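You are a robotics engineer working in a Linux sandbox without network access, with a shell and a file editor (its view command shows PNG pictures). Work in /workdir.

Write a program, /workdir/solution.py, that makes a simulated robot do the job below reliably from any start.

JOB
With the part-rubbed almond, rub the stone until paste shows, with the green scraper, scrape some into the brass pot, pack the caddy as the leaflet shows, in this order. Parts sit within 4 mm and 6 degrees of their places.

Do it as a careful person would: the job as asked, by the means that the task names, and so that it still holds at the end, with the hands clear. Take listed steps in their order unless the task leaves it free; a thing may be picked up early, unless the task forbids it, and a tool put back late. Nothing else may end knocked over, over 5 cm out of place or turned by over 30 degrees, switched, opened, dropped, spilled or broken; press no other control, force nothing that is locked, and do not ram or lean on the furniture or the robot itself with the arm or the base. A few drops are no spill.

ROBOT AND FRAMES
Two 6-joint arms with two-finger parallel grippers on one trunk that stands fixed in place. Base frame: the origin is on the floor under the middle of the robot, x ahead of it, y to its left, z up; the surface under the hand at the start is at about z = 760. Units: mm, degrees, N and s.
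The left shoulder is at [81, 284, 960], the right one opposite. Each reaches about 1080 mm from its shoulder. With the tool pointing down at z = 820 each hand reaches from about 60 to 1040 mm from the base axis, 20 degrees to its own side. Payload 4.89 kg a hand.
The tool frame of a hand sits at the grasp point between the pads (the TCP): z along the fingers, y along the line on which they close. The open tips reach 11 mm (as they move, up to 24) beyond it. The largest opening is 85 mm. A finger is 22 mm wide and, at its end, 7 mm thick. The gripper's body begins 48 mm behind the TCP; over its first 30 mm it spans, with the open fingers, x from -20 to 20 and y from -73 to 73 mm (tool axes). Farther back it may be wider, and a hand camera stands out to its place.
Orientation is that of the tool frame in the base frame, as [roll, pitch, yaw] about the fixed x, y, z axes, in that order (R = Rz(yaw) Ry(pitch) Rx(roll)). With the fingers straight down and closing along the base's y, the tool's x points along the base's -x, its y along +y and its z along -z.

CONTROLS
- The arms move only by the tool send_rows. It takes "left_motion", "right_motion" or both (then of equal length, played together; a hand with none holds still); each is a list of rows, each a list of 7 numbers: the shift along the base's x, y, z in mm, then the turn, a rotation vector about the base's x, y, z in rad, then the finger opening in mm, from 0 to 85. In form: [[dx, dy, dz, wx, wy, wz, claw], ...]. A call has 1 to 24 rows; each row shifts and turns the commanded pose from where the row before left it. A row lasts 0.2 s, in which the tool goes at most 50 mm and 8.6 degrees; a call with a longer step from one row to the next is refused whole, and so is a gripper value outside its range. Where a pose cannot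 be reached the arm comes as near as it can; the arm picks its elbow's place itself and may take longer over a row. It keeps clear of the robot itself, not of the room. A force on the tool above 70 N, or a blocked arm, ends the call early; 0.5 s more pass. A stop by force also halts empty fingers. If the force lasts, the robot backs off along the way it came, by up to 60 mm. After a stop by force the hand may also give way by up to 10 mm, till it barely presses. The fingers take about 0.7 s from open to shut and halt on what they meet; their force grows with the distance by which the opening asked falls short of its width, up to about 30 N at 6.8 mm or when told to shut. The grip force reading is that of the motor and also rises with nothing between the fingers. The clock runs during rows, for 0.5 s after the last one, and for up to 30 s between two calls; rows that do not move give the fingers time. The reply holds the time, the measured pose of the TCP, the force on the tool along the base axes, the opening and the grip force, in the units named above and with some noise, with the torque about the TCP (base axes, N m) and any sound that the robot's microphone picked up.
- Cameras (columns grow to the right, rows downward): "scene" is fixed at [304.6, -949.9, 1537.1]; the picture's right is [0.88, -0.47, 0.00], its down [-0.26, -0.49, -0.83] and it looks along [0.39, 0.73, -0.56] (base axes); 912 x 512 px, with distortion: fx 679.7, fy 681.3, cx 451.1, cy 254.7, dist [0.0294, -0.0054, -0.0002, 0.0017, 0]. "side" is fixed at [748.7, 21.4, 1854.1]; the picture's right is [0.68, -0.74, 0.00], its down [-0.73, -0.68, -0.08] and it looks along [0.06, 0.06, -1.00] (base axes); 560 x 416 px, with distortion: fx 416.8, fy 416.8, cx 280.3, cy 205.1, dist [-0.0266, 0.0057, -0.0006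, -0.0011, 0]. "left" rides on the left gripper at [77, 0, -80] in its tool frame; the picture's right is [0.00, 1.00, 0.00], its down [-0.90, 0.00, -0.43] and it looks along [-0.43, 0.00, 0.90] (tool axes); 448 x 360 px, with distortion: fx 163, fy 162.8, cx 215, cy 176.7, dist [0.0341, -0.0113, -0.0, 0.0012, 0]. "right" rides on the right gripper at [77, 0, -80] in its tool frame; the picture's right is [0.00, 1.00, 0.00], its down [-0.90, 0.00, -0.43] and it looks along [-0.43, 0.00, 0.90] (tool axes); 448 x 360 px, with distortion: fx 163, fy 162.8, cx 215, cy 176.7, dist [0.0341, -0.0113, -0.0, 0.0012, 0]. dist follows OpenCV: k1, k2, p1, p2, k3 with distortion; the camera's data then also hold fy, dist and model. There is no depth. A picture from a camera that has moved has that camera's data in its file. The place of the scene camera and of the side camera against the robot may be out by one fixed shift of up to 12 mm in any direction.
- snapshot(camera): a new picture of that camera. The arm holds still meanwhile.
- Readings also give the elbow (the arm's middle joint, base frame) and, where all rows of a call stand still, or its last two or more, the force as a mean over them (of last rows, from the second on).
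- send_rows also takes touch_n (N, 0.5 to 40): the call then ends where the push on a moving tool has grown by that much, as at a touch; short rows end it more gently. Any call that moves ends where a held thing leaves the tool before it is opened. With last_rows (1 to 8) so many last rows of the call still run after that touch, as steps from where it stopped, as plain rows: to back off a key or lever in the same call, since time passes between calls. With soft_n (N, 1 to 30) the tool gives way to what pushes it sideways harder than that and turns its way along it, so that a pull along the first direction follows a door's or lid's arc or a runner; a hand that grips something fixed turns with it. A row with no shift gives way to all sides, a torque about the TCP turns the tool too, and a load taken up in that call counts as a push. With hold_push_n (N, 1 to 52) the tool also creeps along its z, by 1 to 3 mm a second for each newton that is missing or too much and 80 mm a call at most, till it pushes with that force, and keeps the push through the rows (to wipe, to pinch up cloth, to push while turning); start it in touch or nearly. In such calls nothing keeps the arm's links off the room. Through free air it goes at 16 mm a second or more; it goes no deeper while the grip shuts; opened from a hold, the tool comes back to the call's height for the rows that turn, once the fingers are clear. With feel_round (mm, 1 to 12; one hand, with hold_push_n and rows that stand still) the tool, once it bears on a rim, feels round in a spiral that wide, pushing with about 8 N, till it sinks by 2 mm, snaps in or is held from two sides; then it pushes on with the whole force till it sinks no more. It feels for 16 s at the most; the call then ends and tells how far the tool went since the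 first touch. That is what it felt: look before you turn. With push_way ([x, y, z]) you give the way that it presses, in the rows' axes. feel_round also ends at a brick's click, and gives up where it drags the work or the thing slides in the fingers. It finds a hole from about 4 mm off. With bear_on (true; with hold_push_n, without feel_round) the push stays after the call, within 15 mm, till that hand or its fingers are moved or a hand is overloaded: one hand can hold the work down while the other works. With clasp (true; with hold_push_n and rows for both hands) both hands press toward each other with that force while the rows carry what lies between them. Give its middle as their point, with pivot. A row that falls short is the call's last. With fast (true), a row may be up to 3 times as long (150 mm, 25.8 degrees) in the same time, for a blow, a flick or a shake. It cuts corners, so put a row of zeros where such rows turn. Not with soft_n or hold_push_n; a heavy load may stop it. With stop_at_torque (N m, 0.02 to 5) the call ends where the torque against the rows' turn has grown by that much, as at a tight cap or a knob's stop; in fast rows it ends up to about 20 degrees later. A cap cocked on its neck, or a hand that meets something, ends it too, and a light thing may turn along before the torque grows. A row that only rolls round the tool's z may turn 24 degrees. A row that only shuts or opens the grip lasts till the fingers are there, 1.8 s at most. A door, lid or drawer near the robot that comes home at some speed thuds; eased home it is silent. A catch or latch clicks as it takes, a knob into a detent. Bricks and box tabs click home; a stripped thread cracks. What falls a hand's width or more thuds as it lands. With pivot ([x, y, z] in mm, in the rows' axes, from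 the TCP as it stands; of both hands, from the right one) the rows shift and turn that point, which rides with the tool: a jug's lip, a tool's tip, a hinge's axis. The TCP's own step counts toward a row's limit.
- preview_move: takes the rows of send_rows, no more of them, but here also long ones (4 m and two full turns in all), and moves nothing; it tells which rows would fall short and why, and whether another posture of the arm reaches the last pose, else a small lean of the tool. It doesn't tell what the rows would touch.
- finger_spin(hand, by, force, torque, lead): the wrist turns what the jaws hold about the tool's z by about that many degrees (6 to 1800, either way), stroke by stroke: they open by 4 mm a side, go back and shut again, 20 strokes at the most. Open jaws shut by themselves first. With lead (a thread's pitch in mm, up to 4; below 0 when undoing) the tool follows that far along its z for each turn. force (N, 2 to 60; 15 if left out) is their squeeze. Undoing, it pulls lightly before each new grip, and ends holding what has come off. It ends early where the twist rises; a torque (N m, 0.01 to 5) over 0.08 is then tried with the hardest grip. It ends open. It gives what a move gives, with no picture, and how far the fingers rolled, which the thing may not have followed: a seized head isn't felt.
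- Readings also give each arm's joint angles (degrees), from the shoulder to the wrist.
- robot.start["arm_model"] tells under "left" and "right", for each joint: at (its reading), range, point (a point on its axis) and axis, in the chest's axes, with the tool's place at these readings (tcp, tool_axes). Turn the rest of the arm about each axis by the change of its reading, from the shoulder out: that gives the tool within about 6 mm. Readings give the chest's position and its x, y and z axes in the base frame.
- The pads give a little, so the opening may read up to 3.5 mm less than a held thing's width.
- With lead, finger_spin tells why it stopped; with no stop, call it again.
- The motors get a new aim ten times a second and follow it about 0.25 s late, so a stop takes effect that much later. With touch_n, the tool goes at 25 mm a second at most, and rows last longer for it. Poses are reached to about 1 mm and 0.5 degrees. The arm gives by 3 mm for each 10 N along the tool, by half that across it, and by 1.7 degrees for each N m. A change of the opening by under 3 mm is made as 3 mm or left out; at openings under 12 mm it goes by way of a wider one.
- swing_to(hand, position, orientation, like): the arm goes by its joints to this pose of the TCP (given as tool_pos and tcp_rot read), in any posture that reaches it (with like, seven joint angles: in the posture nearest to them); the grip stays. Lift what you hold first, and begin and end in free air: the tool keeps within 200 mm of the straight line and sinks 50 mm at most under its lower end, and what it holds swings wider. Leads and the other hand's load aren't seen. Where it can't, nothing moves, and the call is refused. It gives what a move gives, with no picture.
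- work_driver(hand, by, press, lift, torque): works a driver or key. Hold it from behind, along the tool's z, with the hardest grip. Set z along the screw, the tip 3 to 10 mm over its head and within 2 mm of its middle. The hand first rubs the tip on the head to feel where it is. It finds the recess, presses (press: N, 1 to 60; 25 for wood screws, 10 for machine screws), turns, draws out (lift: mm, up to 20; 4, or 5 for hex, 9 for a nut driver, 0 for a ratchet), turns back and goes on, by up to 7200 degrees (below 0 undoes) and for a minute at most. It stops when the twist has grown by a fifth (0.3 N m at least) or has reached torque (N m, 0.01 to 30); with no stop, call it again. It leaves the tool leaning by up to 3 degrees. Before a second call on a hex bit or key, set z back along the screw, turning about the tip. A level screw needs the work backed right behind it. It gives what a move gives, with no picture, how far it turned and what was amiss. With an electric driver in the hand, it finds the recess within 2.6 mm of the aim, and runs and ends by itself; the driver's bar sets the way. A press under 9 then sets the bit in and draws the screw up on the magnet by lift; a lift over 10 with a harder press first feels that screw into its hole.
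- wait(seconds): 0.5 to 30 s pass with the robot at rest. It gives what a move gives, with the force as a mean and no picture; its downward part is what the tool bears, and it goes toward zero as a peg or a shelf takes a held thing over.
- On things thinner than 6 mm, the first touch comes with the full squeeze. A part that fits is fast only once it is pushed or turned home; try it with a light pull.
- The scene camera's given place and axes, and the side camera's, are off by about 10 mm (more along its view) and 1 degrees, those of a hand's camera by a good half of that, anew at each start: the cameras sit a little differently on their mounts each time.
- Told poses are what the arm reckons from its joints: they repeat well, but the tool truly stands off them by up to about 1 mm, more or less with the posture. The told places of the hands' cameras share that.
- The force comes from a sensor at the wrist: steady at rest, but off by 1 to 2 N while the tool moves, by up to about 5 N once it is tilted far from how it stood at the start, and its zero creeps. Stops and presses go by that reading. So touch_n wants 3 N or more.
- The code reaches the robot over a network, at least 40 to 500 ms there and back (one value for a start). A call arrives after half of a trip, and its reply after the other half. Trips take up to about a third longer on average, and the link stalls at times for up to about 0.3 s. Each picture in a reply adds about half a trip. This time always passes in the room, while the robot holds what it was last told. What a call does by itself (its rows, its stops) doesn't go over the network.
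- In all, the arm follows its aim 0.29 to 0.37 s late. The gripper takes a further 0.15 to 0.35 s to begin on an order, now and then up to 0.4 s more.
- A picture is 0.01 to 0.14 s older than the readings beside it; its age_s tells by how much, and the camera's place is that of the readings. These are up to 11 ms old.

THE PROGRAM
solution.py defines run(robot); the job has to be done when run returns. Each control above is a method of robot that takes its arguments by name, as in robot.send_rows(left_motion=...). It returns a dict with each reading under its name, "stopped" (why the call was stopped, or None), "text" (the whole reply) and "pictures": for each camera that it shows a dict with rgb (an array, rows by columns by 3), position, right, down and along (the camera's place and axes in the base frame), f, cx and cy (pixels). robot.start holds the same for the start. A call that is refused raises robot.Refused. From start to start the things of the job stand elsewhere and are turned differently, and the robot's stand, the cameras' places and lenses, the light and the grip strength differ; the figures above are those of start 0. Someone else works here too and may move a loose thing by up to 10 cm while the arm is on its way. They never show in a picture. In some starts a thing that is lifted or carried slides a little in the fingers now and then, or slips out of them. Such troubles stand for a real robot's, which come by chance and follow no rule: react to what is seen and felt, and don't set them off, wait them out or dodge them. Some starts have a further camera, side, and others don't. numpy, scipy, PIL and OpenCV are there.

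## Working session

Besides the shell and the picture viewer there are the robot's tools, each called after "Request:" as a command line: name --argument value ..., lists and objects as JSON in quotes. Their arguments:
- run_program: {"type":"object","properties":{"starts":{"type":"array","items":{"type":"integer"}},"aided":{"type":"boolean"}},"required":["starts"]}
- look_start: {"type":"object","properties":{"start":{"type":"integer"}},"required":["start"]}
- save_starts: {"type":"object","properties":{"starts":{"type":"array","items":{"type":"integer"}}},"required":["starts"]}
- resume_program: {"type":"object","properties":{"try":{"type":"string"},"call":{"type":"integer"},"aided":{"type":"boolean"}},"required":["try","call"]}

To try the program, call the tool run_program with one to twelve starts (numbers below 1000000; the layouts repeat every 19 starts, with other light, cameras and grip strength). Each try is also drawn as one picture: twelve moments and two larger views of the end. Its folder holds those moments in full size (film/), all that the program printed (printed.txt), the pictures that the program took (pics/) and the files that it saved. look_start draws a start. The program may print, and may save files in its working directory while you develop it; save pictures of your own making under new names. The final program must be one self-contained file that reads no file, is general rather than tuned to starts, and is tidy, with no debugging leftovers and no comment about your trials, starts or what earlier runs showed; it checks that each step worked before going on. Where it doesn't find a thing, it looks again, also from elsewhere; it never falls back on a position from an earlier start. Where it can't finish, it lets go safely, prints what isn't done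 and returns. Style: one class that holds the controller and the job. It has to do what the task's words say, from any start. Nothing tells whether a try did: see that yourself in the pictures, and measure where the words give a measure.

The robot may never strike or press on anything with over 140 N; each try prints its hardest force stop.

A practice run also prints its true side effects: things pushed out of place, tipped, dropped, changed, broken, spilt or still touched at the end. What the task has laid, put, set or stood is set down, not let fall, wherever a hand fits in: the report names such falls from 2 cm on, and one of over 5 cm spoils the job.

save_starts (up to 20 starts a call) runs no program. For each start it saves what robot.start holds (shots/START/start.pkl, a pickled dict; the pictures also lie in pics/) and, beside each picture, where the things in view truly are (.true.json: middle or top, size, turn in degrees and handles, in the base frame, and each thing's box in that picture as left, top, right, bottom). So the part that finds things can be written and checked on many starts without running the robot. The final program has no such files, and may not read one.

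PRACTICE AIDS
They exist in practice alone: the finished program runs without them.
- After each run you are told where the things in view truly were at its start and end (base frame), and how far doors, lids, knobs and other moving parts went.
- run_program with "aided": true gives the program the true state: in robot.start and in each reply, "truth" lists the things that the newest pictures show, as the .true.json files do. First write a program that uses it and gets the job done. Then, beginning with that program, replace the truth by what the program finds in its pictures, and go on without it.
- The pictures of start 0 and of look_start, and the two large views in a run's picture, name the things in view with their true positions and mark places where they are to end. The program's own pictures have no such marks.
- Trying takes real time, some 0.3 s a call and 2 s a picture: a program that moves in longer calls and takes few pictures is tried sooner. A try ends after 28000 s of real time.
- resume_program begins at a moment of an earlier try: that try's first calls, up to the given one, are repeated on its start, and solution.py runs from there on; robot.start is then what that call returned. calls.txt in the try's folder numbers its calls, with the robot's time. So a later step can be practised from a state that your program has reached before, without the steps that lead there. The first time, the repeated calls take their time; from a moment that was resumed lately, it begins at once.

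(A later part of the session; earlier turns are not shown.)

```bash
cd /workdir && cat mk.sh && wc -l src/*.py && cat src/a_base.py
```

```text
cd /workdir; cat src/a_base.py src/b_job.py "$@" > solution.py; python3 -m py_compile solution.py
  450 src/a_base.py
  567 src/b_job.py
   60 src/z_dbg.py
 1077 total
"""Rubs the almond to paste on the stone, scrapes paste into the pot and packs the caddy.

Poses are 4 x 4 matrices in the base frame; lengths are in mm, angles in degrees.
A thing's own frame lies in the middle of its underside, with x along its length.
"""
from types import SimpleNamespace

import cv2
import numpy as np
from scipy import ndimage
from scipy.optimize import least_squares
from scipy.spatial.transform import Rotation

TABLE_Z, BOARD_Z, STONE_Z, POT_FLOOR_Z = 760.0, 770.0, 775.2, 764.0
SIDE = {"left": 1, "right": -1}
OTHER = {"left": "right", "right": "left"}
CAMERA = np.array([77.0, 0.0, -80.0])


# ------------------------------------------------------------------ geometry

def turn(axis, angle):
    return Rotation.from_euler(axis, angle, degrees=True).as_matrix()


def frame(axes, origin):
    pose = np.eye(4)
    pose[:3, :3], pose[:3, 3] = axes, origin
    return pose


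def level(xy, z, yaw=0.0):
    return frame(turn("z", yaw), [xy[0], xy[1], z])


def moved(pose, shift):
    return frame(pose[:3, :3], pose[:3, 3] + shift)


def raised(pose, height):
    return moved(pose, [0.0, 0.0, height])


def apply(pose, points):
    return np.asarray(points, float) @ pose[:3, :3].T + pose[:3, 3]


def way(angle):
    return np.array([np.cos(np.radians(angle)), np.sin(np.radians(angle)), 0.0])


def bearing(vector):
    return np.degrees(np.arctan2(vector[1], vector[0]))


def wrap(angle, period=360.0):
    return (angle + period / 2) % period - period / 2


def apart(a, b):
    """Horizontal distance between two poses."""
    return np.linalg.norm(a[:2, 3] - b[:2, 3])


# ------------------------------------------------------------------ arm and hand

def tool_pose(point, heading, lean=0.0, at=(0.0, 0.0, 0.0)):
    """The pose that puts the tool's point `at` on `point`. The camera faces along `heading`,
    and the fingers point down and by `lean` toward `heading`."""
    axes = turn("z", heading) @ np.diag([-1.0, 1.0, -1.0]) @ turn("y", -lean)
    return frame(axes, np.asarray(point, float) - axes @ at)


def tip_length(gap):
    """How far the fingertips reach beyond the TCP at this opening."""
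    return np.sqrt(57.5 ** 2 - (gap / 2 - 5.5) ** 2) - 33.2


def shoulder(hand):
    return np.array([60.0, 420.0 * SIDE[hand], 960.0])


def outward(hand, point):
    return bearing(np.asarray(point)[:2] - shoulder(hand)[:2])


def arm_plane(hand, pose):
    """Bearing of the arm's upright plane, the direction of the wrist link and its inner end."""
    wrist = pose[:3, 3] - 242.0 * pose[:3, 2] - shoulder(hand)
    plane = bearing(wrist) + SIDE[hand] * np.degrees(np.arcsin(127.0 / max(np.hypot(*wrist[:2]), 127.0)))
    link = np.cross(pose[:3, 2], way(plane + 90))
    link /= np.linalg.norm(link)
    return plane, link, wrist - 100.0 * link + 127.0 * SIDE[hand] * way(plane + 90)


def reaches(hand, *poses):
    for pose in poses:
        _, link, inner = arm_plane(hand, pose)
        if not 280 < np.linalg.norm(inner) < 809 or link @ pose[:3, 0] > np.cos(np.radians(14)):
            return False
    return True


def heading_and_tilt(hand, pose):
    """The heading is counted so that the way between two of them never crosses the wrist's stop."""
    axis = np.cross([0.0, 0.0, -1.0], pose[:3, 2])
    tilt = axis / max(np.linalg.norm(axis), 1e-9) * np.arctan2(np.linalg.norm(axis), -pose[2, 2])
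    upright = Rotation.from_rotvec(-tilt).as_matrix()
    middle = bearing(upright @ arm_plane(hand, pose)[1])
    return middle + wrap(bearing(upright @ -pose[:3, 0]) - middle), tilt


def path_steps(hand, poses, pace):
    """Shifts and turns of at most `pace` mm and 8 degrees that lead through the poses."""
    steps = []
    for start, goal in zip(poses, poses[1:]):
        (heading0, tilt0), (heading1, tilt1) = heading_and_tilt(hand, start), heading_and_tilt(hand, goal)
        shift = goal[:3, 3] - start[:3, 3]
        angle = abs(heading1 - heading0) + np.degrees(np.linalg.norm(tilt1 - tilt0))
        count = int(max(np.linalg.norm(shift) / pace, angle / 8)) + 1
        turns = [Rotation.from_rotvec(tilt0 + (tilt1 - tilt0) * t)
                 * Rotation.from_euler("z", heading0 + (heading1 - heading0) * t, degrees=True)
                 for t in np.linspace(0, 1, count + 1)]
        steps += [np.r_[shift / count, (after * before.inv()).as_rotvec()] for before, after in zip(turns, turns[1:])]
    return steps


def hand_balls(pose, gap):
    """Centres and radii of balls that cover a hand, its camera and its wrist."""
    balls = [(x, side * (gap / 2 + y), z, r) for side in (-1, 1)
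             for x, y, z, r in ((-6, 4, 19, 6), (6, 4, 19, 6), (0, 6, 0, 13), (0, 16, -28, 19))]
    balls += [(0, -32, -60, 27), (0, 32, -60, 27), (0, 0, -100, 42), (0, 0, -150, 42), (0, 0, -200, 45),
              (0, 0, -245, 60), (77, 0, -88, 30)]
    balls = np.array(balls, float)
    return apply(pose, balls[:, :3]), balls[:, 3]


def clearance(one, other):
    gaps = np.linalg.norm(one[0][:, None] - other[0][None], axis=2) - one[1][:, None] - other[1][None]
    return gaps.min()


# ------------------------------------------------------------------ the things

def prism(stations, bottom, top):
    """Corners of an upright prism; stations are (x, half width)."""
    return np.array([(x, side * y, z) for x, y in stations for side in (-1, 1) for z in (bottom, top)], float)


def disc(radius, bottom, top):
    return np.array([radius * way(a) + [0, 0, z] for a in range(0, 360, 8) for z in (bottom, top)])


def spindle(stations, middle, squash=1.0, boxy=1.0):
    """Points on a rounded body along x; stations are (x, half width)."""
    ring = np.array([way(a)[:2] for a in range(0, 360, 15)])
    ring = np.sign(ring) * np.abs(ring) ** boxy
    return np.array([(x, r * c, max(middle + squash * r * s, 0.0)) for x, r in stations for c, s in ring])


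def oval(length, width, taper=0.0):
    angles = np.radians(np.arange(0, 181, 12))
    return list(zip(length / 2 * np.cos(angles), width / 2 * np.sin(angles) * (1 - taper * np.cos(angles))))


def kind(hue, solids, period, **more):
    """hue: log(R/G) and log(G/B) against the table's; period: the turn after which it looks the same."""
    points = np.vstack(solids)
    return SimpleNamespace(hue=np.array(hue), solids=solids, period=period, height=points[:, 2].max(),
                           radius=np.hypot(points[:, 0], points[:, 1]).max(), **more)


# width: between the pads; hold: where along its length it is gripped; tips: the fingertips' height on it;
# slot: its place in the caddy's frame; wall: how far it sinks into that place. In the leaflet's order.
PARTS = {
    "pot": kind((0.36, 1.2), [disc(26, 0, 25.5)], 0,
                width=52, hold=0, tips=12.5, slot=(108, 12, 10), wall=9),
    "lid": kind((0.31, 1.05), [disc(26.4, 4.5, 6), disc(7, 6, 26)], 0,
                width=14, hold=0, tips=14, slot=(108, 12, 32), wall=5),
    "nutmeg": kind((0.35, 0.43), [spindle(oval(25.5, 19.5), 8, 0.93)], 180,
                   width=19.5, hold=0, tips=3.8, slot=(40, 28, 10), wall=4),
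    "turmeric": kind((0.38, 0.95), [spindle([(-27, 1.5), (-25, 4.6), (-17, 6.8), (14, 6.7), (22, 5.2), (27, 1.8)],
                                            6.5)], 180,
                     width=14, hold=0, tips=1.8, slot=(4, -37, 10), wall=6),
    "sandalwood": kind((0.31, 0.58), [spindle([(-42.7, 6.6), (-38, 8), (-24, 9.1), (24, 9.1), (38, 8), (42.7, 6.6)],
                                              8.5, 0.93, 0.5)], 180,
                       width=18.5, hold=0, tips=2, slot=(-96, -37, 10), wall=6),
    "scraper": kind((-0.76, 0.63), [prism([(-60, 6.9), (12, 6.9)], 0, 13.7),
                                    prism([(12, 7), (28, 10), (60, 10)], 0, 1.5)], 360,
                    width=14, hold=-8, tips=1.8, slot=(-78, 2, 10), wall=6),
    "spatula": kind((0.5, 0.0), [prism([(-63, 5.3), (22, 5.3)], 0, 7.5),
                                 prism([(22, 5.3), (39, 11.5), (57, 11.5), (61, 9.5), (63, 5.5)], 0, 2)], 360,
                    width=11, hold=-8, tips=1.5, slot=(-75, 41, 10), wall=6),
}
ALMOND = kind((0.62, 0.8), [spindle(oval(24, 11.6, 0.15), 0.8, 1.03)], 360)
CADDY = kind((0.44, 0.55), [prism([(-149.3, 59.4), (149.3, 59.4)], 0, 10)], 180)
# The caddy's lettering: middle of the ink, length, and the part that covers it.
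LABELS = [((-77.1, 40.8), 56, "spatula"), ((-78.1, 2.0), 56, "scraper"), ((-97.6, -37.7), 47, "sandalwood"),
          ((4.2, -37.4), 53, "turmeric"), ((40.1, 1.9), 43, None), ((107.9, -25.9), 36, None)]
TABLE_HUE, STONE_HUE = np.zeros(2), np.array([0.1, 0.4])


# ------------------------------------------------------------------ pictures

def hue_of(rgb):
    log = np.log(np.maximum(rgb, 0) + 0.025)
    return np.stack([log[..., 0] - log[..., 1], log[..., 1] - log[..., 2]], axis=-1)


def make_view(picture, mount):
    """A picture scaled so that the table is (1, 1, 1), with its camera's data."""
    rgb = np.asarray(picture["rgb"], np.float32)
    told = frame(np.transpose([picture[k] for k in ("right", "down", "along")]), picture["position"])
    lens = np.array([[picture["f"], 0, picture["cx"]], [0, picture.get("fy", picture["f"]), picture["cy"]], [0, 0, 1]])
    view = SimpleNamespace(rgb=rgb, told=told, pose=remount(told, mount), lens=lens,
                           dist=np.array(picture.get("dist", np.zeros(5)), float))
    colours = sample(view, grid(level((780, np.clip(told[1, 3], -300, 300)), TABLE_Z), 240, 300, 6)).reshape(-1, 3)
    colours = colours[colours.min(axis=1) > 50]
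    hues, middle, table = hue_of(colours / 160), np.array([-0.1, -0.15]), np.array([155.0, 172.0, 200.0])
    for window in (0.16, 0.12, 0.1):
        near = np.linalg.norm(hues - middle, axis=1) < window
        if near.sum() > 20:
            middle, table = np.median(hues[near], axis=0), np.median(colours[near], axis=0)
    view.rgb = (rgb / table).astype(np.float32)
    return view


def remount(told, mount):
    return told @ frame(Rotation.from_rotvec(np.radians(mount[3:])).as_matrix(), mount[:3])


def grid(pose, half_x, half_y, step):
    x, y = np.meshgrid(step * np.arange(-round(half_x / step), round(half_x / step) + 1),
                       step * np.arange(-round(half_y / step), round(half_y / step) + 1))
    return apply(pose, np.dstack([x, y, np.zeros_like(x)]))


def sample(view, points):
    """The colours seen at a two-dimensional array of points; black outside the picture."""
    local = apply(np.linalg.inv(view.pose), points)
    x, y = (local[..., i] / np.maximum(local[..., 2], 1e-3) for i in (0, 1))
    k1, k2, p1, p2, k3 = view.dist
    r2 = x * x + y * y
    gain = 1 + r2 * (k1 + r2 * (k2 + r2 * k3))
    column = view.lens[0, 0] * (x * gain + 2 * p1 * x * y + p2 * (r2 + 2 * x * x)) + view.lens[0, 2]
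    row = view.lens[1, 1] * (y * gain + p1 * (r2 + 2 * y * y) + 2 * p2 * x * y) + view.lens[1, 2]
    column, row = (np.where(r2 < 3.5, v, -9).astype(np.float32) for v in (column, row))
    return cv2.remap(view.rgb, column, row, cv2.INTER_LINEAR)


def along_ray(eye, points, z):
    """Where the rays from the eye through the points meet the height z."""
    return eye + (points - eye) * ((z - eye[2]) / (points[..., 2] - eye[2]))[..., None]


def likeness(rgb, hue):
    """From 0 to 1: how well colours agree with a hue, which blur may have thinned with the table's."""
    size = np.linalg.norm(hue)
    seen = hue_of(rgb)
    along, across = seen @ hue / size, seen @ [-hue[1], hue[0]] / size
    miss = along - np.clip(along, 0.62 * size, 1.25 * size)
    return np.exp(-0.5 * ((miss / (0.12 * size)) ** 2 + (across / (0.03 + 0.07 * size)) ** 2)).astype(np.float32)


def is_table(rgb):
    return (np.linalg.norm(hue_of(rgb), axis=-1) < 0.13) & (rgb.min(axis=-1) > 0.4)


def spot(view, thing, centre, half_x, half_y, step, count=3):
    """Rough poses, best first, at which a patch of the thing's colour and shape lies round `centre`."""
    points = grid(raised(centre, 0.6 * thing.height), half_x, half_y, step)
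    like = likeness(sample(view, points), thing.hue)
    rim = max(2, round(5 / step))
    half = int(thing.radius / step) + rim + 2
    yaws = np.arange(0, thing.period or 1, np.clip(round(90 * step / thing.radius), 3, 15))
    best, best_yaw = np.zeros_like(like), np.zeros_like(like)
    for yaw in yaws:
        shape = np.zeros((2 * half + 1,) * 2, np.uint8)
        for solid in thing.solids:
            corners = (solid @ turn("z", yaw).T)[:, :2] / step + half
            cv2.fillConvexPoly(shape, cv2.convexHull(np.int32(np.round(corners * 8))), 1, shift=3)
        border = cv2.dilate(shape, cv2.getStructuringElement(cv2.MORPH_ELLIPSE, (2 * rim + 1,) * 2)) - shape
        score = cv2.filter2D(like, -1, np.float32(shape / shape.sum() - border / border.sum()),
                             borderType=cv2.BORDER_CONSTANT)
        best_yaw[score > best] = yaw
        best = np.maximum(best, score)
    found = []
    while len(found) < count and best.max() > 0.22:
        peak = np.unravel_index(best.argmax(), best.shape)
        found.append(level(points[peak], centre[2, 3], bearing(centre[:, 0]) + float(best_yaw[peak])))
        best[np.linalg.norm(points - points[peak], axis=2) < max(thing.radius, 20)] = 0
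    return found


def outline(eye, thing, pose):
    """Points on the thing's silhouette, cast onto the level of its middle, and their outward normals."""
    z = pose[2, 3] + thing.height / 2
    hulls = [cv2.convexHull(np.float32(along_ray(eye, apply(pose, solid), z)[:, :2]))[:, 0] for solid in thing.solids]
    points, normals = [], []
    for hull in hulls:
        sides = np.roll(hull, -1, axis=0) - hull
        lengths = np.linalg.norm(sides, axis=1)
        ends = np.cumsum(lengths)
        for run in np.arange(0.3, ends[-1], thing.radius / 30 + 0.7):
            i = np.searchsorted(ends, run)
            point = hull[i] + sides[i] * (1 - (ends[i] - run) / lengths[i])
            if all(other is hull or cv2.pointPolygonTest(other, tuple(map(float, point)), True) < -1.5
                   for other in hulls):
                points.append([*point, z])
                normals.append([sides[i, 1] / lengths[i], -sides[i, 0] / lengths[i], 0])
    return np.array(points), np.array(normals)


def edge_offsets(view, points, normals, hue, ground, span):
    """How far along each normal the thing's hue gives way to the ground's; NaN where it does not."""
    steps = np.arange(-span - 3, span + 3.01, 0.25)
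    rgb = sample(view, points[:, None] + normals[:, None] * steps[:, None])
    share = (hue_of(rgb) - ground) @ (hue - ground) / np.sum((hue - ground) ** 2)
    clipped = ndimage.uniform_filter1d(np.clip(share, 0, 1), 7, axis=1)
    at = 12 + (clipped[:, 6:-18] - clipped[:, 18:-6]).argmax(axis=1)
    lines, window = np.arange(len(points))[:, None], at[:, None] + np.arange(-12, 13)
    share, rgb = share[lines, window], rgb[lines, window]
    inner, outer = share[:, :6].mean(axis=1), share[:, -6:].mean(axis=1)
    filled = np.clip((share - outer[:, None]) / np.maximum(inner - outer, 0.1)[:, None], 0.15, 0.85)
    offsets = steps[at] + 0.25 * ((filled - 0.5) / 0.7).sum(axis=1)
    clear = (inner - outer > 0.45) & (inner > 0.55) & (rgb[:, -6:].max(axis=2).min(axis=1) > 0.22)
    clear &= np.linalg.norm(hue_of(rgb[:, -4:].mean(axis=1)) - ground, axis=1) < 0.1 + 0.12 * np.linalg.norm(hue)
    return np.where(clear, offsets, np.nan)


def fit(view, thing, pose, grounds=(TABLE_HUE,), spans=(6, 3, 2)):
    """Refines a pose on the silhouette. Gives the pose, the share of the outline that agrees with it,
    and by how much the silhouette is larger than it should be."""
    for span in spans:
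        points, normals = outline(view.pose[:3, 3], thing, pose)
        offsets = np.full(len(points), np.nan)
        for ground in grounds:
            offsets = np.where(np.isnan(offsets), edge_offsets(view, points, normals, thing.hue, ground, span), offsets)
        seen = np.isfinite(offsets)
        if seen.sum() < 8:
            return pose, 0.0, 0.0
        arms, normals, offsets = points[seen] - pose[:3, 3], normals[seen], offsets[seen]
        axes = turn("z", bearing(pose[:, 0]))
        slopes = np.c_[normals @ axes[:, :2], np.cross(arms, normals)[:, 2] / thing.radius, np.ones(len(arms))]
        stiffness = np.diag([0.02, 0.02, 0.02 if thing.period else 1e6, 0.02])
        weights = np.ones(len(arms))
        for scale in (2.0, 1.5, 1.0, 0.7, 0.5, 0.5):
            weighted = slopes.T * weights
            change = np.linalg.solve(weighted @ slopes + stiffness, weighted @ offsets)
            misses = offsets - slopes @ change
            weights = 1 / (1 + (misses / scale) ** 2)
        pose = frame(turn("z", np.degrees(change[2] / thing.radius)) @ pose[:3, :3],
                     pose[:3, 3] + axes[:, :2] @ change[:2])
    return pose, np.sum(np.abs(misses) < 1.0) / len(seen), change[3]


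def measure(view, thing, centre, half, grounds=(TABLE_HUE,), least=0.55):
    """The pose of the thing within `half` of `centre` in a near picture, or None."""
    best, most = None, least
    for rough in spot(view, thing, centre, half + thing.radius, half + thing.radius, 1 if thing.radius < 20 else 2):
        for flip in (0, 180) if thing.period == 360 else (0,):
            pose, agrees, larger = fit(view, thing, rough @ level((0, 0), 0, flip), grounds)
            if agrees > most and -1.3 < larger < 1.1:
                best, most = pose, agrees
    return best


def find_labels(view, caddy, covered=(), margin=3.5):
    """The caddy's labels that are wholly in view: their number and their direction in the camera's frame."""
    found = []
    for number, (middle, length, cover) in enumerate(LABELS):
        place, whole = caddy @ level(middle, BOARD_Z - TABLE_Z), cover not in covered
        for extra in (margin, margin, margin, 3.5, 3.5):
            points = grid(place, length / 2 + extra, 4.5 + extra, 0.5)
            rgb = sample(view, points) + 0.01
            wood = (rgb[..., 0] > 1.28 * rgb[..., 2]) & (rgb[..., 0] > 1.05 * rgb[..., 1])
            pale = rgb[..., 2] / rgb[..., 0]
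            ink = np.clip(pale - np.percentile(pale, 30) - 0.025, 0, None) * wood
            whole = whole and ink.mean() > 0.01
            if whole:
                place = frame(place[:3, :3], np.tensordot(ink, points, 2) / ink.sum())
        if whole and wood.mean() > 0.99 and ink.mean() > 0.03:
            found.append((number, apply(np.linalg.inv(view.pose), place[:3, 3])))
    return found


def label_misses(camera, labels, caddy):
    """Weighted misses of seen labels from their places; along a word its middle is less sure."""
    misses = []
    for number, ray in labels:
        seen = apply(np.linalg.inv(caddy), along_ray(camera[:3, 3], apply(camera, ray), BOARD_Z))
        misses += list((seen[:2] - LABELS[number][0]) / [1.5 if LABELS[number][2] == "turmeric" else 0.6, 0.25])
    return misses


def find_caddy(view, centre, half_x, half_y, covered=()):
    """The caddy's pose from its outline, turned so that its lettering fits; None if it is not in view."""
    for rough in spot(view, CADDY, centre, half_x, half_y, 5):
        pose, agrees, _ = fit(view, CADDY, rough, spans=(12, 8, 8))
        ink = []
        for turned in (pose, pose @ level((0, 0), 0, 180)):
            patches = [sample(view, grid(turned @ level(middle, 10), length / 2, 7, 1)) + 0.01
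                       for middle, length, cover in LABELS if cover not in covered]
            pale = np.concatenate([(rgb[..., 2] / rgb[..., 0]).ravel() for rgb in patches])
            ink.append((np.mean(np.clip(pale - 0.38, 0, 0.2) * (pale < 0.72)), turned))
        if agrees > 0.15 and max(ink[0][0], ink[1][0]) > 0.012:
            return max(ink, key=lambda pair: pair[0])[1]
    return None


def refine_caddy(view, caddy, covered):
    """The caddy's exact pose from its outline and lettering in a near picture, or None if it is not there."""
    edged, agrees, _ = fit(view, CADDY, caddy, spans=(8, 3, 2))
    labels = find_labels(view, edged, covered, 7)
    if agrees < 0.2 or not labels:
        return None

    def misses(change):
        return np.r_[label_misses(view.pose, labels, edged @ level(change[:2], 0, change[2])),
                     change / [2.0, 0.6, 0.15]]

    solved = least_squares(misses, np.zeros(3), loss="soft_l1")
    return edged @ level(solved.x[:2], 0, solved.x[2]) if np.median(np.abs(solved.fun)) < 2 else None


def stone_like(rgb):
    hue = hue_of(rgb)
    return (hue[..., 1] > 0.11) & (hue[..., 0] > -0.08) & (rgb[..., 1] > 0.42)


def find_stone(view, centre, half_x, half_y):
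    """The middle of the pale stone with its olive patch in the dark plate, or None."""
    step = 3
    points = grid(level(centre[:2, 3], STONE_Z), half_x, half_y, step)
    rgb = sample(view, points)
    hue = hue_of(rgb)
    olive = (hue[..., 1] > 0.32) & (hue[..., 1] < 0.8) & (np.abs(hue[..., 0] - 0.13) < 0.09)
    dark = (rgb[..., 1] > 0) & (rgb[..., 1] < 0.55) & (np.linalg.norm(hue, axis=2) < 0.35)
    radius = np.linalg.norm(grid(np.eye(4), 90, 90, step), axis=2)
    shares = [cv2.filter2D(np.float32(mask), -1, np.float32(zone / zone.sum()), borderType=cv2.BORDER_CONSTANT)
              for mask, zone in ((stone_like(rgb) | olive, radius < 54), (dark, (radius > 66) & (radius < 82)),
                                 (olive, radius < 54))]
    score = shares[0] * shares[1] * np.clip(shares[2] / 0.12, 0, 1)
    if score.max() < 0.3:
        return None
    middle = points[np.unravel_index(score.argmax(), score.shape)]
    solid = ndimage.binary_opening(ndimage.binary_fill_holes(stone_like(rgb) | olive), iterations=3)
    for _ in range(3):
        middle = points[solid & (np.linalg.norm(points - middle, axis=2) < 66)].mean(axis=0)
    return level(middle, STONE_Z)
```

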